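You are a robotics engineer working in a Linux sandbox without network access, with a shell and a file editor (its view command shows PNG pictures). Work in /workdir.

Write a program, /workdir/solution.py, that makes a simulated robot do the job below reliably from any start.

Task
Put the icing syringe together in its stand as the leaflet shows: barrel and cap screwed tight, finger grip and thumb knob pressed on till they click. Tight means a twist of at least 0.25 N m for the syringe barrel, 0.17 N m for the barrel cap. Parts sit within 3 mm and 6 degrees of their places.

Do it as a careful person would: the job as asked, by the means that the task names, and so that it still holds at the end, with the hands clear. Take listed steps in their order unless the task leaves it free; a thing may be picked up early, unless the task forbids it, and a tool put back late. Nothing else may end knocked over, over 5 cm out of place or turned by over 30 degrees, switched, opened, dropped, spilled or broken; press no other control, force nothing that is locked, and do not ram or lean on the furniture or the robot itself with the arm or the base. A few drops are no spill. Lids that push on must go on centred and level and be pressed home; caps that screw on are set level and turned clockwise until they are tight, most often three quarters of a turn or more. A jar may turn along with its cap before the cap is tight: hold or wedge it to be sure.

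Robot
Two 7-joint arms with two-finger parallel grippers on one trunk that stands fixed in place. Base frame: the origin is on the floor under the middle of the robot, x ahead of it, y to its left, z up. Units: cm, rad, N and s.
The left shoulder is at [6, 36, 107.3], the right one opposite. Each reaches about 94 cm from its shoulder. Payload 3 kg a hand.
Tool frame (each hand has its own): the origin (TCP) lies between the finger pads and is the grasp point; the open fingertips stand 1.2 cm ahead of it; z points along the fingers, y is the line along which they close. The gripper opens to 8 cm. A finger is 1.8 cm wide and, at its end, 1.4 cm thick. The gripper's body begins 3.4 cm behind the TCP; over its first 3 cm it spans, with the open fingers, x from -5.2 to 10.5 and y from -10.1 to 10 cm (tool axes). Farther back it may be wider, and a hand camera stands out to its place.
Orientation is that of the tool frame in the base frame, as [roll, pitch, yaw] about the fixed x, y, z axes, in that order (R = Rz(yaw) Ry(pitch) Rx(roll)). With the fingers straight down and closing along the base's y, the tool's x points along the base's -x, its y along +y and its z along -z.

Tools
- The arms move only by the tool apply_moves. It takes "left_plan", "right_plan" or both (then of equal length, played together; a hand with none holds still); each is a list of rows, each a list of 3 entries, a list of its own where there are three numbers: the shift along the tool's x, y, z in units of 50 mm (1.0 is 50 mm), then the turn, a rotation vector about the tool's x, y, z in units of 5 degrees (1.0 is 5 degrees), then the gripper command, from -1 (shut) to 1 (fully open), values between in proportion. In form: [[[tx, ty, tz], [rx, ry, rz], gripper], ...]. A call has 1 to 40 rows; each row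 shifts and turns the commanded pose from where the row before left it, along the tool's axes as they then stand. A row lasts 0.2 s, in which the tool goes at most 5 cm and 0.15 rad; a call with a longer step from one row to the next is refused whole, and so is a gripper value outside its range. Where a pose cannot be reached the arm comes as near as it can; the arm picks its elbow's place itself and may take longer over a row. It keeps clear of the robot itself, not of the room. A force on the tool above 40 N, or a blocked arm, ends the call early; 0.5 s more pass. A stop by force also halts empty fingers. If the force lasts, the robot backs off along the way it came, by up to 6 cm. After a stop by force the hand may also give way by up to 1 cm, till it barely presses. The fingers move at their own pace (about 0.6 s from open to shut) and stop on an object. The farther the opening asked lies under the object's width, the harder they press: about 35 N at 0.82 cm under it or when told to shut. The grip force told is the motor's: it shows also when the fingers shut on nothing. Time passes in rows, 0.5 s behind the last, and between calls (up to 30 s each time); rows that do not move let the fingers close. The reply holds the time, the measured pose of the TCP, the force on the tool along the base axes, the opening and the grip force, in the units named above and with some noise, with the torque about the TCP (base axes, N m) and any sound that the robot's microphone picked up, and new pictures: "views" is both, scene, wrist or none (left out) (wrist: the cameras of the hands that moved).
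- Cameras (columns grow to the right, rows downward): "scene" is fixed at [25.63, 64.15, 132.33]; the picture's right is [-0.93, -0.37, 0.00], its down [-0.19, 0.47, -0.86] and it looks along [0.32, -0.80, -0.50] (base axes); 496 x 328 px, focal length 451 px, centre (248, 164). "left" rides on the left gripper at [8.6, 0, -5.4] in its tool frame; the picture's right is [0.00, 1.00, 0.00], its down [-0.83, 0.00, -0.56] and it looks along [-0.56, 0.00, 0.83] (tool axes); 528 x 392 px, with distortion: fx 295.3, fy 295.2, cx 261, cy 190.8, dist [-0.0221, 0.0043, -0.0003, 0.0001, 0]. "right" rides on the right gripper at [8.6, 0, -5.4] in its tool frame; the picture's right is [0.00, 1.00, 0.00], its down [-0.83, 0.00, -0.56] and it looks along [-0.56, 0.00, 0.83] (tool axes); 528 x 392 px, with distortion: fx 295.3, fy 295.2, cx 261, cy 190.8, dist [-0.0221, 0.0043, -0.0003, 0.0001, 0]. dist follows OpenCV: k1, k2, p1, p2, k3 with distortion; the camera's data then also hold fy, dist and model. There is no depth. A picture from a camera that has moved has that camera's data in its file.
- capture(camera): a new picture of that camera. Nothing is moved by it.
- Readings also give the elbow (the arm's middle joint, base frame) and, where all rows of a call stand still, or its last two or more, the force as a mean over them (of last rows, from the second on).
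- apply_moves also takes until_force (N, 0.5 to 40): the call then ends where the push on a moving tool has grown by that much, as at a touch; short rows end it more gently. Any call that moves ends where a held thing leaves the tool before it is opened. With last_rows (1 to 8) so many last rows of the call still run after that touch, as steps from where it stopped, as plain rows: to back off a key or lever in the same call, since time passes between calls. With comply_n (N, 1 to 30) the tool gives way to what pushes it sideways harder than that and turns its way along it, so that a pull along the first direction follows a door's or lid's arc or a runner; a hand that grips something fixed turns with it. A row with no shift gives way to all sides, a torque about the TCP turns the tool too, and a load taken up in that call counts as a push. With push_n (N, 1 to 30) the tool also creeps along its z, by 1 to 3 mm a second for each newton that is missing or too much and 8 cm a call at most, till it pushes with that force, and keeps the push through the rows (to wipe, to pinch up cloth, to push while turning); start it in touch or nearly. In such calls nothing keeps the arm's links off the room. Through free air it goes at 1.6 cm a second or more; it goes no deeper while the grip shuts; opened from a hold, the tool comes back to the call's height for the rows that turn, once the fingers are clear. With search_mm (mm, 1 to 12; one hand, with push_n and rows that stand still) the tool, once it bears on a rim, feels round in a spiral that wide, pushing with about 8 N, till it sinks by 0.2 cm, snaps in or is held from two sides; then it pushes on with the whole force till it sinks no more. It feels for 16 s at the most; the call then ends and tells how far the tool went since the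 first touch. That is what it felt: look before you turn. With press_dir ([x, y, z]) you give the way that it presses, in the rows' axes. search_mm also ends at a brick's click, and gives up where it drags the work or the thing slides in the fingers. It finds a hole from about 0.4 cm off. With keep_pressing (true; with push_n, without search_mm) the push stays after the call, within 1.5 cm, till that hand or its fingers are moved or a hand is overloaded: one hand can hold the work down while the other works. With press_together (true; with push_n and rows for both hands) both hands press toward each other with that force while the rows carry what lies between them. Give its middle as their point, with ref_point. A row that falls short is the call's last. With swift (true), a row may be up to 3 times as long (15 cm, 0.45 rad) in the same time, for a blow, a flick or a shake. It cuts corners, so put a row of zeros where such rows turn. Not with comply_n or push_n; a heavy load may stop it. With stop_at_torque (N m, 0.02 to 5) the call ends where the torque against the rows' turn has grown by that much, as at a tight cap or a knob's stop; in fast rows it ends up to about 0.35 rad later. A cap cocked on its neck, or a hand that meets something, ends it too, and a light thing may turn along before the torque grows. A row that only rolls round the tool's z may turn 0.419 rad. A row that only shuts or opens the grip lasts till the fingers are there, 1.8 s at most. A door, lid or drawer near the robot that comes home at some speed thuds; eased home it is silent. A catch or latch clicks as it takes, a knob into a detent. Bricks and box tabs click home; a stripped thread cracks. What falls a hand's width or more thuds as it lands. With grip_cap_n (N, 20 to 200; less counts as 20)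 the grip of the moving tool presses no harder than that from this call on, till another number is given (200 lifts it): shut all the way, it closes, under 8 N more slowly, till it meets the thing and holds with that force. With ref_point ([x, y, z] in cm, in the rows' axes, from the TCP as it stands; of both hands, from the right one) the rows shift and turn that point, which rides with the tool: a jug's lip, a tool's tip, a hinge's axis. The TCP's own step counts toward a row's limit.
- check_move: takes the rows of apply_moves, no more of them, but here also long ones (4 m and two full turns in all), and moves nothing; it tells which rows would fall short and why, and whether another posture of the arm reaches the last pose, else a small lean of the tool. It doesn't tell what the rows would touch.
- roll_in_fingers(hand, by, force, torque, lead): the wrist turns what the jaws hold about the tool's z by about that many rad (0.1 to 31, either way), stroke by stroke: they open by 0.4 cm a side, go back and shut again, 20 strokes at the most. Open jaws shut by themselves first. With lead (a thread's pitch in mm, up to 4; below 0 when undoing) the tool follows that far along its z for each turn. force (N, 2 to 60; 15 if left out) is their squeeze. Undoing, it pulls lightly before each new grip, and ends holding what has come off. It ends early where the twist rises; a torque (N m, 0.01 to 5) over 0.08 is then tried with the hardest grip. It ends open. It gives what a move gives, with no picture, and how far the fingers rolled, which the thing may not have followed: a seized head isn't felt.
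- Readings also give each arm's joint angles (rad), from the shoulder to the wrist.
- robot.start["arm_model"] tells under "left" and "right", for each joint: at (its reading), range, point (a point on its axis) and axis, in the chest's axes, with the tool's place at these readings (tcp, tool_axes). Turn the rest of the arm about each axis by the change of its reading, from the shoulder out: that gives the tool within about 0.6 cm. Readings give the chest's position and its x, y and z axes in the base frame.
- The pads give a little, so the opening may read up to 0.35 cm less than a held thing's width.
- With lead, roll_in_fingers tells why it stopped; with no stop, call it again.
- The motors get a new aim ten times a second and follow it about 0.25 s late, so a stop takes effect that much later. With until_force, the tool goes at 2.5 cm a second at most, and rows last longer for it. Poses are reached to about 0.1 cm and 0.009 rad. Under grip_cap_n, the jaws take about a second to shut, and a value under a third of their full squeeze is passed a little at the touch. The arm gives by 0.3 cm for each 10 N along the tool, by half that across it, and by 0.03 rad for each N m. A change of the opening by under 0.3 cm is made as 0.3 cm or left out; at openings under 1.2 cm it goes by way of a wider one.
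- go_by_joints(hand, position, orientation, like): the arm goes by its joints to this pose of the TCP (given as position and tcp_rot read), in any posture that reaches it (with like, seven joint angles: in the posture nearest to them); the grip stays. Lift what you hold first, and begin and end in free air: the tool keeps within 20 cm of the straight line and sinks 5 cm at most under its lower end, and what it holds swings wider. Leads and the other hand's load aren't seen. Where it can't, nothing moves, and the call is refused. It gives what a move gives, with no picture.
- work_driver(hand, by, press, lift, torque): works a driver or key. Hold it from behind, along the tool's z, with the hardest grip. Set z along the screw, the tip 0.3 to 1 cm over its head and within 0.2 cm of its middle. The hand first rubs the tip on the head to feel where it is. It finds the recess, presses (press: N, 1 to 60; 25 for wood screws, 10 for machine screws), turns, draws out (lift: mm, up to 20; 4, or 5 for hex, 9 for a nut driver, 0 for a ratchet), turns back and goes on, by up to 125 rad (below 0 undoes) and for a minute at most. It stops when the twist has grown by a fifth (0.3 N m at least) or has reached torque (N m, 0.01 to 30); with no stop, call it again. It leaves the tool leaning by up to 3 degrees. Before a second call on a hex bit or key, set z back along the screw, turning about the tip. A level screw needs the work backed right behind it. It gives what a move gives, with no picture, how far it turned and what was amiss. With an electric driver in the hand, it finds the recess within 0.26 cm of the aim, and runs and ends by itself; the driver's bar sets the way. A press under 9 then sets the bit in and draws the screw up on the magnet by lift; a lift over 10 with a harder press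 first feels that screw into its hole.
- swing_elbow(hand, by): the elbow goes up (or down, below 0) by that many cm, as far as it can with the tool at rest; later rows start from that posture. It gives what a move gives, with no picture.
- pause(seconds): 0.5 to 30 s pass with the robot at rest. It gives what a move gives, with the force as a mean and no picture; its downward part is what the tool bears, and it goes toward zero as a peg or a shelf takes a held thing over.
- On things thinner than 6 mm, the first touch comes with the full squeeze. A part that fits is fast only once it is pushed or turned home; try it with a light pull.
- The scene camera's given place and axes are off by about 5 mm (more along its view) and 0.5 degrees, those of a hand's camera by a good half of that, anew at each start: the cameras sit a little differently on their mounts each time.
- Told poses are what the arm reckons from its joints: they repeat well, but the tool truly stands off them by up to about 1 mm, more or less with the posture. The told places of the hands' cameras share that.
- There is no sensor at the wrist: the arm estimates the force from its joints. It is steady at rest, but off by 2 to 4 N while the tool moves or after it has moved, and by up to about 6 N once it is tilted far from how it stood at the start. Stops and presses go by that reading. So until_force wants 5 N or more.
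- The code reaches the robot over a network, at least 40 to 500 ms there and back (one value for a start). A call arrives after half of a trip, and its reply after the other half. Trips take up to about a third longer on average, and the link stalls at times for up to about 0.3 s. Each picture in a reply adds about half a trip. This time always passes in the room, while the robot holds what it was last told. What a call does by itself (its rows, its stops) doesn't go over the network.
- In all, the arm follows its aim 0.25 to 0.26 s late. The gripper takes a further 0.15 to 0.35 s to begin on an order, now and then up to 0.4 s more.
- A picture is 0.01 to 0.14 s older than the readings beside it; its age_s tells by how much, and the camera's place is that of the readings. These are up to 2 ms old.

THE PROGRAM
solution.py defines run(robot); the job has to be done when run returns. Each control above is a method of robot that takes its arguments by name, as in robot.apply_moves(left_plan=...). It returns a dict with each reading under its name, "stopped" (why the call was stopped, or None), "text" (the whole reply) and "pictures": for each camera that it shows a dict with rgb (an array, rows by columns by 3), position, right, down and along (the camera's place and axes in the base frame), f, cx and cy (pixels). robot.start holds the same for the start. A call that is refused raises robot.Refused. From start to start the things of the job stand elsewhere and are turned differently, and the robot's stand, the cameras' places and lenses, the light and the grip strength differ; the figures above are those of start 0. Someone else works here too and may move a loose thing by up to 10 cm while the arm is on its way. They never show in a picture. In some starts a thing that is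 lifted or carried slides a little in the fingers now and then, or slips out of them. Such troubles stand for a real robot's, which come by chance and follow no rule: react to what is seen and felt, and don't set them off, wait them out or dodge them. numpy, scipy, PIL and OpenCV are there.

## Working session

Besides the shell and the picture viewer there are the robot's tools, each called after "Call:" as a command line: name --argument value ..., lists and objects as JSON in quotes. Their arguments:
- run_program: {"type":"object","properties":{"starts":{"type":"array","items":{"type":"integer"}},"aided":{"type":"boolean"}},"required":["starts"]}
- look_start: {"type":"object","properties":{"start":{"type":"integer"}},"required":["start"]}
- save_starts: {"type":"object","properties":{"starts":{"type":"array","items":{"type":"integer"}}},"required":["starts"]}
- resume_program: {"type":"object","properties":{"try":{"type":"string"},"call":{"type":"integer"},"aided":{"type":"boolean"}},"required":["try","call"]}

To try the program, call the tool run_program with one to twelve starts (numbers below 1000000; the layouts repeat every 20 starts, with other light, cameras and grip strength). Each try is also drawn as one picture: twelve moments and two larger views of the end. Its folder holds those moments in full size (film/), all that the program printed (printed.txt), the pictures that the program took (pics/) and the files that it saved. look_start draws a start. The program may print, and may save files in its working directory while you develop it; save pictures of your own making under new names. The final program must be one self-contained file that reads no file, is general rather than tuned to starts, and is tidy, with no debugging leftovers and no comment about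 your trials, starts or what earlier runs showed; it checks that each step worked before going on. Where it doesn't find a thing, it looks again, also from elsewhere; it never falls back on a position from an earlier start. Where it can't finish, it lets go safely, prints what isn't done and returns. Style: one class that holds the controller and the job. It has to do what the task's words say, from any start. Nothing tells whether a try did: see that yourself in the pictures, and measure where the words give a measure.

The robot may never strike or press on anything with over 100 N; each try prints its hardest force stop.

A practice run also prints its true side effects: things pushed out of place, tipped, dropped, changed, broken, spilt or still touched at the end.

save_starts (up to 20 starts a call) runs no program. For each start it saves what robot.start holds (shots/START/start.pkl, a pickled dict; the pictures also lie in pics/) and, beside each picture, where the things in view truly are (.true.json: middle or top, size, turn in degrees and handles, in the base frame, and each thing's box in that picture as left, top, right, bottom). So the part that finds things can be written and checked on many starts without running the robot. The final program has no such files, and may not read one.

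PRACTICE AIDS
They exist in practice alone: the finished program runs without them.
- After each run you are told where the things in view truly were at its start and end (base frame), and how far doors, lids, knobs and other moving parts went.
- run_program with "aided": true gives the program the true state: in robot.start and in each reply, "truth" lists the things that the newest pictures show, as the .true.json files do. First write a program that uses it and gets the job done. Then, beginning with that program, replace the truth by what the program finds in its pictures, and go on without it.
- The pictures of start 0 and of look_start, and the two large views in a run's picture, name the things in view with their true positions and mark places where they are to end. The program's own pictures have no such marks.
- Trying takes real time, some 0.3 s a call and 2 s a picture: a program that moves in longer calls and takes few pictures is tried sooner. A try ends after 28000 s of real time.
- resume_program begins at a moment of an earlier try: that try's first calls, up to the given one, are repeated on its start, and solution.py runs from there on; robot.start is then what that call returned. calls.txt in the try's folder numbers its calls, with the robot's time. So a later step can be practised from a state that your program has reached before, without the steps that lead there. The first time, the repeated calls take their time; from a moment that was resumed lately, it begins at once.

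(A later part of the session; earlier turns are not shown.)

View /workdir/view/a.png

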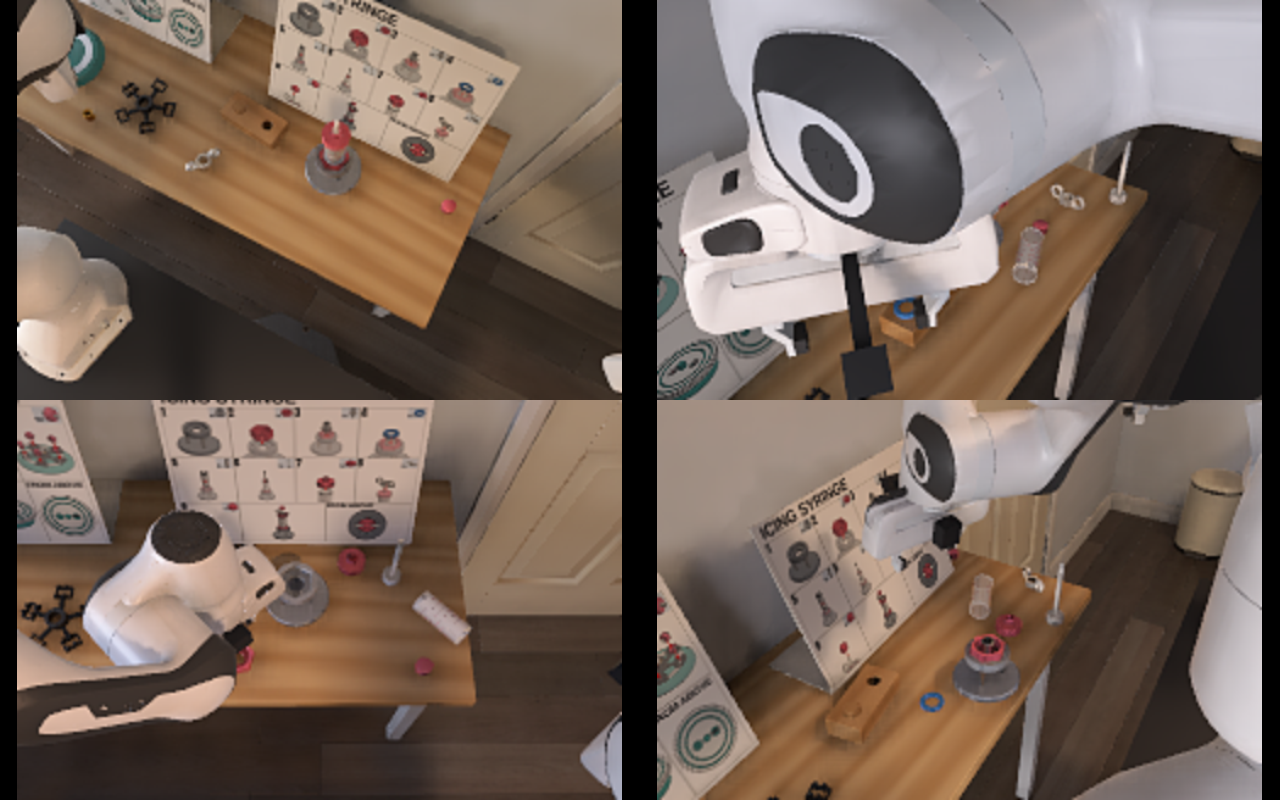

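View /workdir/runs/031_start47/film.png

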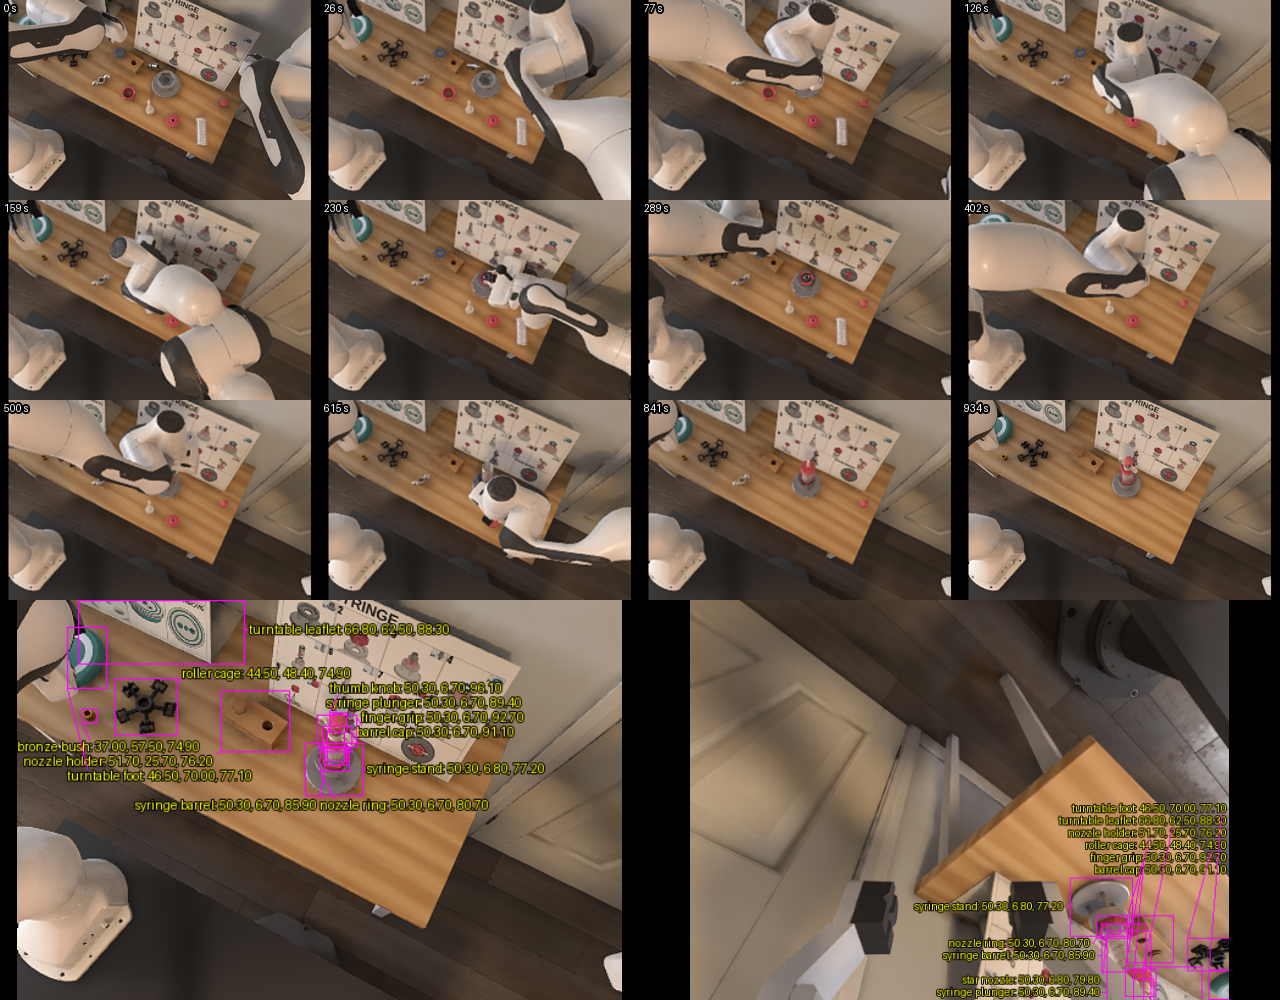

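```bash
cd /workdir && wc -l src/*.py && cat src/5_job.py
```

```text
  175 src/1_geometry.py
  216 src/2_vision.py
  230 src/3_finding.py
  161 src/4_arm.py
  930 src/5_job.py
 1712 total


# ---------------------------------------------------------------- the job

def part(seat, mouth, holds, squeeze, tilts, slant=0, touch=6, short=0.35, play=0.28, shut=0):
    """seat, mouth: heights of its bottom over the table when it is home, and when it can first meet the rest.
    holds: (height of the gripped spot, how far the TCP stays behind it, width); the first is the one to put it in with,
    at up to slant degrees off its axis. The fingers close with the force squeeze, to the opening shut at the least.
    tilts: how it may be set down for a new grasp, the best first; from those under 60 it falls upright.
    It goes down till the force touch, and may then be short of its seat by short; when its step is done, by play."""
    return Record(seat=seat, mouth=mouth, holds=holds, squeeze=squeeze, tilts=tilts, slant=slant, touch=touch,
                  short=short, play=play, shut=shut)


SQUAT, TALL = (0, 15, 30, 45, 55, 90, 103), (0, 8, 15, 90)
CORNERS = 5.77  # the ring's width across its corners
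PARTS = {  # in the leaflet's order; the seal may stay high, for the barrel drives it home
    'ring': part(5.6, 6.5, [(1.65, 0.75, 5.0), (1.05, 0.6, 5.0), (1.05, 0.3, CORNERS)], 30, SQUAT, slant=30, touch=8),
    'nozzle': part(3.0, 6.0, [(5.2, 0.75, 2.08), (4.6, 0.5, 2.08)], 25, (64, 80), slant=75, short=1.4),
    'seal': part(6.3, 8.7, [(0.33, 1.0, 3.95)], 20, SQUAT, touch=24, short=2.7, play=1.55, shut=3.6),
    'barrel': part(6.87, 8.7, [(8.5, 0.5, 3.94), (7.0, 0.4, 3.94)], 32, TALL, short=1.75),
    'plunger': part(8.7, 16.9, [(11.4, 0.3, 1.0), (7.0, 0.7, 1.0), (4.5, 0.5, 1.0)], 25, TALL),
    'cap': part(15.7, 22.2, [(2.45, 0.85, 2.0), (0.8, 0.6, 5.0)], 200, SQUAT, short=1.1),
    'grip': part(17.3, 22.2, [(0.85, 0.85, 3.0)], 200, SQUAT, short=0.7),
    'knob': part(21.2, 22.2, [(1.0, 0.5, 2.8)], 200, SQUAT, short=0.6),
}
SNAPPED = ('grip', 'knob')
THREAD, PITCH = 900, 0.3  # degrees from where a thread takes to where it is home; its rise in one turn
FINGER_GAP = 1.2  # how much wider than a part the fingers open
TRIES = 12
MOVED = 14  # a thing that is gone from its place is first looked for within this distance
SURE, FAIR = 0.48, 0.33  # shares of a model's edges that a picture bears out


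class SyringeJob:
    """One hand works at a time while the other is parked. A step that fails raises RuntimeError and is tried again."""

    def __init__(self, robot):
        self.robot, self.now = robot, robot.start
        self.arms = {hand: make_arm(robot.start, hand) for hand in SIDE}
        self.cameras = {hand: Record(mount=np.eye(4), wood=None) for hand in SIDE}
        self.openings, self.hand = dict.fromkeys(SIDE, 8.0), 'right'
        self.things, self.leaflets, self.table, self.backdrop = {}, [], None, height_map(())
        self.load, self.carried, self.seated, self.fastened = None, set(), {}, set()
        self.turned = {'barrel': 0, 'cap': 0}
        self.failures, self.chance = 0, np.random.default_rng(0)

    # ------------------------------------------------------------ moving

    def reading(self, name):
        return np.array(self.now[f'{self.hand}_{name}'])

    def tool(self, hand=None):
        hand = hand or self.hand
        return frame(self.now[hand + '_position'], Rotation.from_euler('xyz', self.now[hand + '_tcp_rot']).as_matrix())

    def rows(self, poses):
        steps = np.linalg.inv([self.tool(), *poses[:-1]]) @ poses
        grip = self.openings[self.hand] / 4 - 1
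        return [[(s[:3, 3] / 5).tolist(), (np.degrees(log(s[:3, :3])) / 5).tolist(), grip] for s in steps]

    def rolls(self, degrees, count):
        """Rows that turn the tool about its own z; above 0 that is clockwise."""
        return [[[0, 0, 0], [0, 0, float(degrees) / count / 5], self.openings[self.hand] / 4 - 1]] * count

    def send(self, rows, **options):
        self.now = self.robot.apply_moves(**{self.hand + '_plan': rows}, **options)
        if self.load and not self.holding(self.load.width):
            name, self.load = self.load.name, None
            raise RuntimeError(f'the {name} slipped out of the fingers')

    def holding(self, width):
        return self.reading('gripper_force') > 0.8 and -0.25 - 0.08 * width < self.reading('opening') - width < 0.3

    def line(self, start, goal, step):
        """Poses after start up to goal, a row apart."""
        return pose_of(paced(stance(self.arms[self.hand], np.array([start, goal])), step))

    def move(self, poses):
        for first in range(0, len(poses), 40):
            chunk = poses[first:first + 40]
            self.send(self.rows(chunk))
            miss = np.linalg.inv(chunk[-1]) @ self.tool()
            if self.now['stopped'] or np.linalg.norm(miss[:3, 3]) > 1.5 or np.linalg.norm(log(miss[:3, :3])) > 0.06:
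                raise RuntimeError('the arm did not get where it was sent')

    def rise(self, by):
        """Straight up, slowly at first."""
        clear = raised(self.tool(), 1.5)
        self.move(np.concatenate([self.line(self.tool(), clear, 0.8), self.line(clear, raised(clear, by - 1.5), 3)]))

    def settle(self, goal):
        """Goes to a pose closely; a last short step downward takes the joints out of their dead band."""
        for _ in range(3):
            self.move(np.concatenate([self.line(self.tool(), raised(goal, 0.3), 2.5), [goal]]))
            if np.linalg.norm((self.tool() - goal)[:3, 3] * (1, 1, 0.25)) < 0.065:
                return

    def descend(self, goal, force, step=0.4):
        """Goes down gently, till the goal or till it bears with this force."""
        poses = self.line(self.tool(), goal, step)
        for first in range(0, len(poses), 40):
            self.send(self.rows(poses[first:first + 40]), until_force=force)
            if self.now['stopped']:
                return

    def push(self, rows, force, **options):
        """Plays rows while pressing straight down."""
        self.send(rows, push_n=force, press_dir=(-self.tool()[2, :3]).tolist(), **options)

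    def set_opening(self, opening):
        self.load, self.openings[self.hand] = None, min(float(opening), 8.0)
        self.send(self.rolls(0, 1))

    def close_on(self, width, squeeze, shut=0):
        opening, self.openings[self.hand] = self.openings[self.hand], shut
        self.send(self.rolls(0, 1), grip_cap_n=squeeze)
        if not self.holding(width):
            self.set_opening(opening)
            raise RuntimeError('the fingers did not close on the part')

    def maps(self, without=(), margins=MARGINS):
        heights = height_map([t for name, t in self.things.items() if name not in without], self.backdrop)
        return [widened(heights, margin) for margin in margins]

    def cloud(self):
        """Points on the hand and its load, in the tool frame."""
        if not self.load:
            return hand_cloud(self.openings[self.hand])
        load = apply(self.load.hold, SHAPES[self.load.name].skin[::2])
        return np.concatenate([hand_cloud(self.load.width), load]).astype(np.float32)

    def rate(self, hand, poses, cloud, maps, reserve=0):
        """What each pose costs in room, joint margins and way to go; infinite where it cannot be taken.
        reserve is how far the wrist must then still be able to turn clockwise."""
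        cost = np.array([np.inf, 3, 1.2, 0.4, 0])[clearance(poses, cloud, maps)]
        free, arm = np.flatnonzero(cost < np.inf), self.arms[hand]
        if len(free):
            start, goals = stance(arm, self.tool(hand)), stance(arm, poses[free])
            joints, missing, links = postures(arm, self.now[hand + '_joint angles'], start, goals)
            margin = np.minimum(joints - arm.limits[:, 0], arm.limits[:, 1] - joints - (0, 0, 0, 0.1, 0, 0, 0)).min(1)
            margin = np.minimum(margin, np.radians(wrist_room(arm, joints)[0] - reserve))
            usable = (missing < 0.003) & (margin > 0.1) & (link_room(links, maps[0]) > 0)
            cost[free] += np.where(usable, 6 * ramp(-margin, -0.5, 0) ** 2, np.inf)
            cost[free] += 0.2 * abs(goals[:, 5] - start[5]) + 0.05 * np.maximum(0, -arm.side * goals[:, 1] - 10)
        return cost + min(self.failures, 4) * self.chance.random(len(poses))

    def cheapest(self, poses, cost):
        if cost.min() == np.inf:
            raise RuntimeError('there is no room for the hand')
        return poses[cost.argmin()]

    def travel(self, goal):
        """Goes to a pose, straight or by a bend, rising over what is in the way. A load is carried low."""
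        arm, cloud, (bare, *wide) = self.arms[self.hand], self.cloud(), self.maps(margins=(0, 2.25, 1.25))
        start, end = stance(arm, np.array([self.tool(), goal]))
        maps = np.maximum(np.clip(wide, TABLE + 2, TABLE + 31), bare)
        for heights, span in product(maps, ((0, 99), (0, 42), (48, 99))):
            corners = np.array([start, start, end, end])
            corners[1:3, 0] = np.clip(corners[1:3, 0], *span)
            way = np.array([start, *paced(corners, 1.2)])
            if self.load:
                way[1:-1, 2] = min(start[2], end[2])
            room = np.minimum(headroom(pose_of(way), cloud, [heights])[0],
                              link_room(postures(arm, self.reading('joint angles'), start, way)[2], heights) + 1)
            room[0] *= room[0] > -50  # it may begin right at the wall
            way[:, 2] = arch(way[:, 2] - np.minimum(room, 0), 1.2)
            if way[:, 2].max() > max(118, start[2] + 1, end[2] + 1):
                continue
            poses = pose_of(paced(np.array([start, *way, end]), 3.5 if self.load else 4.3))
            sparse = poses[::-1][::len(poses) // 40 + 1][::-1]
            if 'fall short' not in self.robot.check_move(**{self.hand + '_plan': self.rows(sparse)})['text']:
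                return self.move(poses)
        raise RuntimeError('there is no clear way for the arm')

    def park(self):
        side = SIDE[self.hand]
        self.travel(pointing_down((36, 44 * side, 108), -40 * side))

    def use(self, hand):
        if hand != self.hand:
            self.park()
            self.hand = hand

    # ------------------------------------------------------------ looking

    def look(self):
        picture = self.robot.capture(camera=self.hand)['pictures'][self.hand]
        held = [apply(self.load.hold, solid) for solid in SOLIDS[self.load.name]] if self.load else []
        return make_view(picture, self.cameras[self.hand], float(self.reading('opening')), self.tool(), held)

    def look_twice(self, pose, point):
        """Two views of a point under the hand: one from turned aside, and one from over this pose."""
        cloud, maps, lifts = self.cloud(), self.maps(), np.array([0, 3, 6, 10])
        above = np.array([raised(pose, lift) for lift in lifts])
        last = self.cheapest(above, self.rate(self.hand, above, cloud, maps) + 0.1 * lifts)
        choices = np.array(list(product((80, -80, 55, -55, 30, -30), lifts)))
        aside = np.array([raised(spun(pose, point, spin), lift) for spin, lift in choices])
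        cost = self.rate(self.hand, aside, cloud, maps) + 40 / abs(choices[:, 0]) + 0.1 * choices[:, 1]
        views = []
        for goal in [aside[cost.argmin()], last] if cost.min() < np.inf else [last]:
            self.travel(goal)
            views.append(self.look())
        return views

    def look_round(self, point, distance, count):
        """Views of a point from well different sides."""
        yaws, tilts = np.array(list(product(range(0, 360, 20), (-10, -25)))).T
        poses = pointing_down((0, 0, 0), yaws, tilts)
        poses[:, :3, 3] = point - poses[:, :3, :3] @ (CAMERA_PLACE + distance * CAMERA_AXIS)
        cost, chosen, views = self.rate(self.hand, poses, self.cloud(), self.maps()), [], []
        while len(chosen) < count and cost.min() < np.inf:
            chosen.append(cost.argmin())
            cost[abs(wrap(yaws - yaws[chosen[-1]])) < 70] = np.inf
        now, then = (stance(self.arms[self.hand], p)[..., 5] for p in (self.tool(), poses[chosen]))
        for i in np.argsort(then)[::1 if not chosen or now < then.mean() else -1]:
            self.travel(poses[chosen[i]])
            views.append(self.look())
        return views

    def look_at_stand(self):
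        """Two views from over the stand, in which it is measured anew."""
        for _ in range(3):
            if 'stand' not in self.things:
                self.find('stand')
            stand = self.things['stand']
            over = apply(stand.pose, (stand.shape.skin[:, 2].max() + 6) * Z)
            poses = pointing_down(over, heading(-self.tool()[:3, 0]) + np.arange(0, 360, 30))
            views = self.look_twice(self.cheapest(poses, self.rate(self.hand, poses, self.cloud(), self.maps())), over)
            if self.track('stand', views):
                return views
        raise RuntimeError('the stand is not where it seemed to be')

    def sweep(self):
        """Views of the whole table from above, with both hands."""
        views = []
        for hand in sorted(SIDE, key=lambda hand: hand != self.hand):
            self.use(hand)
            self.openings[hand] = 8.0
            for y in (50, 34, 18, 2) if hand == 'left' else (-36, -20, -4, 12):
                self.travel(pointing_down((53, y, 110), -90 * SIDE[hand], -22) @ frame(-CAMERA_PLACE))
                views.append(self.look())
        return views

    def others(self, name):
        """What may screen a thing from the cameras."""
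        skipped = ('seal', 'holder') if name == 'seal' else (name,)
        return self.leaflets + [thing for thing in self.things.values() if thing.name not in skipped]

    def search(self, name, views, least=FAIR, near=(0, 0), within=np.inf, enough=1.2 * SURE):
        """Looks for a thing in these views, within so far of a place, and notes its pose; tells whether it is there.
        Where no resting pose fits well enough, the likeliest spots are tried at any tilt."""
        known, grounds = self.others(name), (PEG_HEIGHT, 0) if name == 'seal' else (0,)
        model = self.stack_shape() if name == 'stand' else SHAPES[name]
        cells = self.table & (np.linalg.norm(CELLS - near[:2], axis=-1) < within)
        guesses = search_table(name, views, known, cells, grounds, model)
        found, rounds = guesses[:1], 0 if name == 'stand' else 3
        while guesses and len(found) <= rounds and max(t.match * min(1, t.shown + 0.2) for t in found) < enough:
            found.append(search_round(guesses[0], views, known))
            found[-1].score *= found[-1].match > SURE
            guesses = [guess for guess in guesses if np.linalg.norm(middle_of(guess) - middle_of(guesses[0])) > 3]
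        stand = self.things.get('stand')
        if name in self.carried and stand and np.linalg.norm(stand.pose[:2, 3] - near[:2]) < within:
            found.append(self.search_seat(name, views))
< truncated lines 272-628 >
...ed(goal, -0.35), 5, 0.08)
        self.close_on(plan.width, PARTS[name].squeeze, PARTS[name].shut)
        miss = (np.linalg.inv(goal) @ self.tool())[:3, 3] * (1, 0, 1)
        self.load = Record(name=name, width=plan.width, hold=frame(-miss) @ plan.hold)
        self.carried.add(name)
        del self.things[name]
        self.rise(3)
        return plan.rest

    def set_down(self, tilt):
        """Sets the load down on a free spot of the table."""
        load = self.load
        rest, cost = self.rest_pose(load.name, self.hand, load.hold, load.width, tilt, self.free_spots(load.name))
        if cost == np.inf:
            raise RuntimeError(f'there is no place to set the {load.name} down')
        self.check_hold(self.look_twice(raised(rest, 3) @ np.linalg.inv(load.hold), rest[:3, 3]))
        self.settle(raised(rest, 1) @ np.linalg.inv(load.hold))
        self.descend(raised(rest, -0.5) @ np.linalg.inv(load.hold), 5)
        self.set_opening(load.width + FINGER_GAP)
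        self.things[load.name] = make_thing(load.name, rest, TUMBLED if tilt % 90 else RESTING)
        self.rise(6)

    def lay_aside(self):
        self.set_down(PARTS[self.load.name].tilts[0])

    # ------------------------------------------------------------ putting parts in

    def stack_shape(self):
        """The stand with the parts that are in it."""
        parts = [apply(place, solid) for name, place in self.seated.items() for solid in SOLIDS[name]]
        return shape(SOLIDS['stand'] + parts)

    def note_seated(self, name, spin):
        self.things.pop(name, None)
        self.seated[name] = frame(PARTS[name].seat * Z, turn(Z, spin))
        self.things['stand'].shape = self.stack_shape()

    def unseat(self, name):
        del self.seated[name]
        self.things['stand'].shape = self.stack_shape()

    def rod_tip(self, views):
        """Where the plunger's tip is; its rod may lean a little."""
        rod = make_thing('rod', self.seat_pose('knob', 0) @ frame(0.95 * Z), (0.2, 0.2, 0.1, 1, 1, 1))
        fit([rod], views, (), (6, 4, 2.5, 1.5, 1))
        return rod.pose[:2, 3]

    def insert(self, name):
        """Brings the held part over the stand and lowers it till it bears."""
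        spec, load = PARTS[name], self.load
        for _ in range(4):
            if 'stand' not in self.things:
                self.find('stand')
            if not self.load:
                raise RuntimeError('the stand was moved')
            spin, cost = self.seat_spin(name, self.hand, load.hold, load.width)
            if cost == np.inf:
                self.lay_aside()
                raise RuntimeError(f'this hand cannot put the {name} in')
            over = raised(self.seat_pose(name, spin), spec.mouth - spec.seat + (4.2 if name == 'nozzle' else 2.5))
            views = self.look_twice(over @ np.linalg.inv(load.hold), over[:3, 3])
            self.check_hold(views)
            if self.track('stand', views):
                break
        else:
            raise RuntimeError('the stand is not where it seemed to be')
        seat = self.seat_pose(name, spin)
        if name in ('cap', 'knob'):
            seat[:2, 3] = self.rod_tip(views)
        goal = seat @ np.linalg.inv(load.hold)
        self.settle(raised(goal, spec.mouth - spec.seat + 0.6))
        self.descend(raised(goal, -0.4 - spec.touch / 15), spec.touch)
        if not self.now['stopped']:
            raise RuntimeError(f'the stand is not under the {name}')
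        if self.height_over_seat() > spec.short:
            self.push(self.rolls(0, 4), 10, search_mm=3)
            self.descend(raised(self.tool(), -self.height_over_seat() - 0.5), spec.touch)
        if self.height_over_seat() > spec.short:
            raise RuntimeError(f'the {name} did not go in')
        if name == 'barrel':  # it has to press the seal in before its thread takes
            self.push(self.rolls(0, 12), 27)
        if name in SNAPPED:
            self.press_home(name)
        self.note_seated(name, spin)

    def height_over_seat(self):
        return (self.tool() @ self.load.hold)[2, 3] - TABLE - PARTS[self.load.name].seat

    def press_home(self, name):
        """Presses on till the part clicks."""
        for force in (28, 34):
            self.descend(raised(self.tool(), -0.6 - force / 15), force, 0.25)
            if 'snap' in self.now['text']:
                return self.fastened.add(name)

    def press_with_tips(self, name):
        """Presses a part that sits too high with the fingertips, one on each side of the stand's axis."""
        self.openings[self.hand] = 2.3 if name == 'seal' else 1.3
        self.look_at_stand()
        seat = self.seat_pose(name, heading(self.seated[name][:3, 0]))
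        top = {'seal': 1.9, 'grip': 1.15}.get(name, SHAPES[name].skin[:, 2].max())
        yaws = heading(seat[:3, 0]) + np.arange(0, 360, LOOKS[name][1] or 30)
        poses = pointing_down(apply(seat, (top + 3.2) * Z), yaws)
        pose = self.cheapest(poses, self.rate(self.hand, poses, self.cloud(), self.maps(['stand'])))
        self.travel(raised(pose, 5))
        self.settle(pose)
        self.descend(raised(pose, -2.3), 8)
        self.press_home(name)
        self.rise(7)

    def mount(self, name):
        """Fetches a part and puts it in its place, setting it down on the way where it needs a new grasp."""
        for _ in range(5):
            if name not in self.things and not self.load:
                self.find(name)
            if name in self.things and self.is_home(self.things[name], PARTS[name].play):
                return self.note_seated(name, heading(self.things[name].pose[:3, 0] @ self.seat_pose(name, 0)[:3, :3]))
            rest = None if self.load else self.pick(name)
            if rest is None:
                return self.insert(name)
            self.set_down(rest)
        raise RuntimeError(f'the {name} could not be brought upright')

    # ------------------------------------------------------------ screwing

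    def steady_twist(self):
        self.now = self.robot.pause(seconds=0.5)
        return self.reading('wrist_torque')[2]

    def twist(self, rows, width, push):
        """Turns what the fingers hold while pressing the stand onto the table, and lets go.
        Returns the twist that it bore, against the reading with open fingers."""
        self.push(self.rolls(0, 5), push)
        self.push(rows(), push)
        if self.now['stopped']:
            raise RuntimeError('the turn was stopped')
        loaded = self.steady_twist()
        self.set_opening(width + FINGER_GAP)
        return loaded - self.steady_twist()

    def stroke(self, name, axis, degrees, push):
        """One clockwise stroke of the wrist on a part that stands on its thread; returns the twist at its end."""
        spec, arm = PARTS[name], self.arms[self.hand]
        height, behind, width = spec.holds[0]
        if not self.load:
            ahead, back = wrist_room(arm, self.reading('joint angles')) - 25
            if ahead < degrees:
                back = min(back, max(degrees, 120) - ahead)
                self.send(self.rows(raised(self.tool(), 1)[None]) + self.rolls(-back, int(back / 22) + 1))
            lift = spec.seat + height + behind + PITCH * max(0, THREAD - self.turned[name]) / 360
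            self.settle(pointing_down((*axis, TABLE + lift), heading(-self.tool()[:3, 0])))
            self.close_on(width, spec.squeeze)
        degrees = min(degrees, wrist_room(arm, self.reading('joint angles'))[0] - 25)
        twist = self.twist(lambda: self.rolls(degrees, int(degrees / (15 if degrees > 45 else 5)) + 1), width, push)
        self.turned[name] += degrees
        if twist < 0.12:  # a part that turns freely draws the fingers to its axis; one that they slip on does not
            axis[:] = self.tool()[:2, 3]
        return twist

    def reach_over(self, name):
        """Brings the open fingers down round a part that stands on its thread."""
        spec = PARTS[name]
        height, behind, width = spec.holds[0]
        self.openings[self.hand] = width + FINGER_GAP
        self.look_at_stand()
        goal = pointing_down(apply(self.seat_pose(name, 0), (height + behind + 0.8) * Z), heading(-self.tool()[:3, 0]))
        self.settle(raised(goal, 3.5))
        self.descend(goal, 7)
        if self.now['stopped']:
            raise RuntimeError(f'the fingers met something on their way to the {name}')

    def screw_barrel(self):
        if not self.load:
            self.reach_over('barrel')
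        axis, firm = self.tool()[:2, 3], 0
        while firm < 2:
            if self.turned['barrel'] > 1.6 * THREAD:
                self.unseat('barrel')
                raise RuntimeError('the barrel does not get tight')
            left = THREAD - 15 - self.turned['barrel']
            degrees, push = (min(left, 270), 14) if left > 20 and not firm else (13 if firm else 22, 18)
            firm += self.stroke('barrel', axis, degrees, push) > (0.27 if firm else 0.32)
        self.rise(8)

    def screw_cap(self):
        """The boss slips in the fingers before the cap is tight, so the last bit is done by the rim."""
        if self.turned['cap'] < THREAD + 30:
            if not self.load:
                self.reach_over('cap')
            axis = self.tool()[:2, 3]
            while self.turned['cap'] < THREAD + 30:
                self.stroke('cap', axis, max(40, min(THREAD + 40 - self.turned['cap'], 270)), 7)
            self.rise(7)
        if not self.tighten_cap():
            self.turned['cap'] = THREAD - 360
            raise RuntimeError('the cap does not get tight')

    def tighten_cap(self):
        """Short strokes on the cap's rim, with the hand aslant to clear the rod.
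        The cap is tight when it bears the twist twice, or when it drags the pressed stand round with it."""
        height, _, width = PARTS['cap'].holds[1]
        self.openings[self.hand] = width + FINGER_GAP
        self.look_at_stand()
        before, middle = self.things['stand'].pose, apply(self.seat_pose('cap', 0), height * Z)
        yaws, tilts = np.array(list(product(range(0, 360, 15), (-60, -70, 60, 70)))).T
        poses, cloud, maps = pointing_down(middle, yaws, tilts) @ frame(-0.3 * Z), self.cloud(), self.maps(['stand'])
        cost = self.rate(self.hand, poses, cloud, maps) + self.rate(self.hand, spun(poses, middle, -15), cloud, maps)
        cost[brushes(poses, width + FINGER_GAP, self.things['stand'])] = np.inf
        start, firm = self.cheapest(poses, cost), []
        self.travel(raised(start, 8))
        self.settle(raised(start, 2))
        self.descend(start, 7)
        while sum(firm) < 2 and len(firm) < 4:
            self.settle(start)
            self.close_on(width, 32)
            twist = self.twist(lambda: self.rows(spun(self.tool(), middle, [-3, -6, -9])), width, 11)
            firm.append(twist > 0.24)
        self.rise(8)
        if sum(firm) == 2:
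            return True
        self.look_at_stand()
        return difference(self.things['stand'], before)[1] > 3

    # ------------------------------------------------------------ checking

    def is_home(self, thing, above):
        """Whether a measured part stands on the stand's axis, upright, and no higher than this over its seat."""
        if 'stand' not in self.things:
            return False
        seat = aligned(self.seat_pose(thing.name, 0), thing.pose, 60 if thing.name == 'ring' else 0)
        shift, swing = difference(thing, raised(seat, self.things['stand'].pose[2, 3] - TABLE))
        if thing.name == 'seal':  # it may hang askew on the nozzle, so its highest point counts
            return np.linalg.norm(shift[:2]) < 0.6 and shift[2] + swing / 30 < above and swing < 40
        return np.linalg.norm(shift[:2]) < 0.35 and shift[2] < above and swing < 7

    def confirm(self, name):
        """Looks whether the newest part is home. If it is not even in, it counts as loose again, where it is seen."""
        views, spec = self.look_at_stand(), PARTS[name]
        place = self.seated[name]
        self.unseat(name)
        thing = make_thing(name, self.things['stand'].pose @ place, TUMBLED)
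        fit([thing], views, self.others(name), (3, 2, 1.5, 1, 0.8))
        if thing.match < 1.15 * SURE and name not in self.fastened:
            rival = self.search_seat(name, views)
            thing = rival if rival.match > thing.match + 0.08 and rival.score > FAIR else thing
        if name in self.fastened or thing.match > 0.8 * FAIR and self.is_home(thing, spec.short + 0.2):
            self.note_seated(name, heading(place[:3, 0]))
            return self.is_home(thing, spec.play)
        if thing.match > FAIR:
            self.things[name] = thing
        raise RuntimeError(f'the {name} is not in its place')

    # ------------------------------------------------------------ the whole

    def assemble(self, name):
        if name not in self.seated:
            self.mount(name)
            if name in self.turned:
                self.turned[name] = 0
        if name in self.turned and name not in self.fastened:
            self.screw_barrel() if name == 'barrel' else self.screw_cap()
            self.fastened.add(name)
        if self.load:
            self.set_opening(self.load.width + FINGER_GAP)
            self.rise(7)
        if not self.confirm(name) and name not in self.fastened:
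            self.press_with_tips(name)
            if not self.confirm(name) and name not in self.fastened:
                raise RuntimeError(f'the {name} sits too high')

    def draw_back(self):
        """Gets the hand clear after a failure; a part that is already in the stand is let go."""
        if self.load.name in self.seated if self.load else self.reading('gripper_force') > 4:
            self.set_opening(self.reading('opening') + FINGER_GAP)
        lift = np.clip(108 - self.tool()[2, 3], 0, 2 if self.load else 7)
        self.send(self.rows(self.line(self.tool(), raised(self.tool(), lift), 1)))

    def attempt(self, step, *arguments):
        """Does a step; after a failure it draws back and tries again, a little differently."""
        for self.failures in range(TRIES):
            try:
                if self.failures:
                    self.draw_back()
                return step(*arguments)
            except (RuntimeError, self.robot.Refused) as error:
                trouble = error
        raise RuntimeError(trouble)

    def withdraw(self):
        if self.load:
            self.lay_aside()
        self.park()

    def run(self):
        left = list(PARTS)
        try:
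            self.attempt(self.survey)
            while left:
                self.attempt(self.assemble, left[0])
                left.pop(0)
        except RuntimeError as error:
            print(f'Not done: {", ".join(left)}; {error}.')
        try:
            self.attempt(self.withdraw)
        except RuntimeError as error:
            print(f'Not done: parking the hand; {error}.')


def run(robot):
    SyringeJob(robot).run()
```

```bash
cd /workdir && cat src/4_arm.py
```

```text
# ---------------------------------------------------------------- room for the arm

SIDE = {'left': 1, 'right': -1}
DOWN = np.diag([-1.0, 1, -1])
CAMERA_PLACE, CAMERA_AXIS = np.array([8.6, 0, -5.4]), np.array([-0.56, 0, 0.83])
MAP_CORNER, MAP_CELL, MAP_SIZE = np.array([15.0, -70.0]), 0.25, (360, 640)
MARGINS = (0.25, 0.75, 1.25, 2.25)


def make_arm(start, hand):
    model, chest = start['arm_model'][hand], np.array(start['chest position'])
    return Record(side=SIDE[hand], zero=np.array(model['at']), limits=np.array(model['range']),
                  points=np.array(model['point']) + chest, axes=unit(np.array(model['axis'])),
                  tool=frame(np.array(model['tcp']) + chest, square(model['tool_axes'])))


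def forward(arm, joints):
    """For rows of joint angles: the tool's poses, and the joints' points and axes."""
    pose, points, axes = frame(np.zeros((len(joints), 3))), [], []
    for point, axis, change in zip(arm.points, arm.axes, (joints - arm.zero).T):
        points.append(pose[:, :3, :3] @ point + pose[:, :3, 3])
        axes.append(pose[:, :3, :3] @ axis)
        spin = exp(change[:, None] * axis)
        pose = pose @ frame(point - spin @ point, spin)
    return pose @ arm.tool, np.stack(points, 1), np.stack(axes, 1)


def postures(arm, joints, start, goals):
    """Follows the straight ways from one stance to many by damped least squares.
    Returns for each goal the joint angles, what is still missing, and points along the wrist and the forearm."""
    joints = np.tile(joints, (len(goals), 1))
    for share in np.minimum(np.arange(2, 27) // 2 / 8, 1):
        poses, (tool, points, axes) = pose_of(start + share * (goals - start)), forward(arm, joints)
        error = np.c_[(poses - tool)[:, :3, 3] / 30, log(poses[:, :3, :3] @ tool[:, :3, :3].swapaxes(1, 2))]
        slope = np.concatenate([np.cross(axes, tool[:, None, :3, 3] - points) / 30, axes], 2)
        step = (slope @ np.linalg.solve(slope.swapaxes(1, 2) @ slope + 0.002 * np.eye(6), error[..., None]))[..., 0]
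        joints = np.clip(joints + step / np.maximum(1, abs(step).max(1, keepdims=True) / 0.4), *arm.limits.T)
    elbow, wrist = points[:, 3], points[:, 4]
    bar = wrist - 8.5 * arm.side * axes[:, 5]  # the forearm's bar lies on the inner side of the wrist
    links = np.concatenate([np.linspace(wrist, elbow, 8), np.linspace(bar, (wrist + elbow) / 2, 4)])
    return joints, np.linalg.norm(error, axis=1), links


def wrist_room(arm, joints):
    """How far the last joint can still roll the tool clockwise, and how far back."""
    room = np.degrees([joints[..., 6] - arm.limits[6, 0], arm.limits[6, 1] - joints[..., 6]])
    return room[::-1] if arm.axes[6] @ arm.tool[:3, 2] > 0 else room


def stance(arm, poses):
    """Poses as position, lean from the vertical (two parts of a rotation vector) and yaw within the wrist's range."""
    ahead = poses[..., :3, 2]
    lean = unit(np.cross(-Z, ahead)) * np.arccos(np.clip(-ahead[..., 2:], -1, 1))
    level = exp(-lean) @ poses[..., :3, :3]
    centre = heading((poses[..., :3, 3] - arm.points[0]).T) - 45 * arm.side
    yaw = centre + wrap(heading(-level[..., 0].T) - centre)
    return np.concatenate([poses[..., :3, 3], lean[..., :2], np.radians(yaw)[..., None]], -1)


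def pose_of(stances):
    return frame(stances[..., :3], exp(stances[..., [3, 4, 4]] * (1, 1, 0)) @ exp(stances[..., 5:] * Z) @ DOWN)


def paced(corners, step):
    """Stances along a chain of corners, after the first, a row apart: at most step cm or a small turn."""
    change = np.diff(corners, axis=0)
    shifts, turns = np.linalg.norm(change[:, :3], axis=1), np.linalg.norm(change[:, 3:5], axis=1) + abs(change[:, 5])
    at = np.r_[0, np.cumsum(np.maximum(shifts / step, turns / 0.135) + 1e-9)]
    return np.column_stack([np.interp(np.linspace(0, at[-1], int(at[-1]) + 2)[1:], at, column) for column in corners.T])


def arch(heights, slope):
    """The lowest curve over these heights that rises and falls once, by at most slope from each to the next."""
    steps = np.arange(len(heights))
    heights = (heights - slope * abs(steps[:, None] - steps)).max(1)
    return np.minimum(np.maximum.accumulate(heights), np.maximum.accumulate(heights[::-1])[::-1])


def pointing_down(position, yaw, tilt=0):
    """Tool pose: at yaw 0 the camera is on the robot's side; a tilt above 0 points the fingers away from it."""
    return frame(position, turn(Z, yaw) @ turn(Y, -np.asarray(tilt, float)) @ DOWN)


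def raised(poses, by):
    return frame((0, 0, by)) @ poses


def spun(poses, point, degrees):
    """Poses turned about the vertical through a point."""
    return frame(point, turn(Z, degrees)) @ frame(-np.asarray(point)) @ poses


def map_cells(points):
    index = ((points[..., :2] - MAP_CORNER) / MAP_CELL + 0.5).astype(np.int32)
    return index[..., 0].clip(0, MAP_SIZE[0] - 1), index[..., 1].clip(0, MAP_SIZE[1] - 1)


def height_map(things, under=None):
    heights = np.full(MAP_SIZE, TABLE, np.float32) if under is None else under.copy()
    for thing in things:
        points = apply(thing.pose, thing.shape.skin)
        np.maximum.at(heights, map_cells(points), points[:, 2])
    return heights


def widened(heights, margin):
    """The map with everything that stands on the table grown by a margin."""
    size = 2 * int(round(margin / MAP_CELL)) + 1
    grown = cv2.dilate(heights, cv2.getStructuringElement(cv2.MORPH_ELLIPSE, (size, size)))
    return np.where(grown > TABLE + 0.05, grown + margin, np.float32(TABLE + 0.05))


@lru_cache
def hand_cloud(opening):
    solids = hand_solids(opening)
    return np.concatenate([skin(solids[:2], 0.45), skin(solids[2:6], 0.9), skin(solids[6:], 1.4)]).astype(np.float32)


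def lowest_tip(axes, opening):
    """For each of the tool's orientations: where the lowest spot of the lower finger's end lies from the TCP.
    Shut fingers count as one."""
    corners = np.array(list(product((-0.95, 0.95), (opening / 2 if opening else -1.45, opening / 2 + 1.45), [1.2])))
    corners = (corners * np.where(axes[:, 2, 1, None, None] > 0, (1, -1, 1), 1)) @ axes.swapaxes(1, 2)
    lowest = corners[..., 2].min(1)
    weights = np.exp(4 * (lowest[:, None] - corners[..., 2]))[..., None]
    return np.c_[(weights * corners[..., :2]).sum(1) / weights.sum(1), lowest]


def headroom(poses, cloud, maps):
    """For each map and each pose: how far the cloud stays above the map."""
    room = np.zeros((len(maps), len(poses)))
    for first in range(0, len(poses), 100):
        part = poses[first:first + 100].astype(np.float32)
        points = cloud @ part[:, :3, :3].swapaxes(1, 2) + part[:, None, :3, 3]
        cells = map_cells(points)
        room[:, first:first + 100] = [(points[..., 2] - heights[cells]).min(1) for heights in maps]
    return room


def clearance(poses, cloud, maps):
    """For each pose, how many of the maps the cloud stays above."""
    return (headroom(poses, cloud, maps) > 0).sum(0)


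def link_room(links, heights):
    """For each posture: how far the wrist and the forearm stay above a map."""
    return (links[..., 2] - 6.5 - cv2.dilate(heights, np.ones((45, 45)))[map_cells(links)]).min(0)


def brushes(poses, opening, thing):
    """For each pose: whether the hand would touch a thing on its way down to it."""
    points = apply(thing.pose, thing.shape.skin[::3])
    points = (points - np.arange(0, 5, 0.4)[:, None, None] * Z).reshape(-1, 3).astype(np.float32)
    boxes = np.float32([(solid.min((0, 1)) - 0.12, solid.max((0, 1)) + 0.12) for solid in hand_solids(opening)[:6]])
    touched = []
    for pose in np.float32(poses):
        local = np.ascontiguousarray(((points - pose[:3, 3]) @ pose[:3, :3]).T)
        touched.append(any(((local > low) & (local < high)).all(0).any() for low, high in boxes[..., None]))
    return np.array(touched, bool)
```

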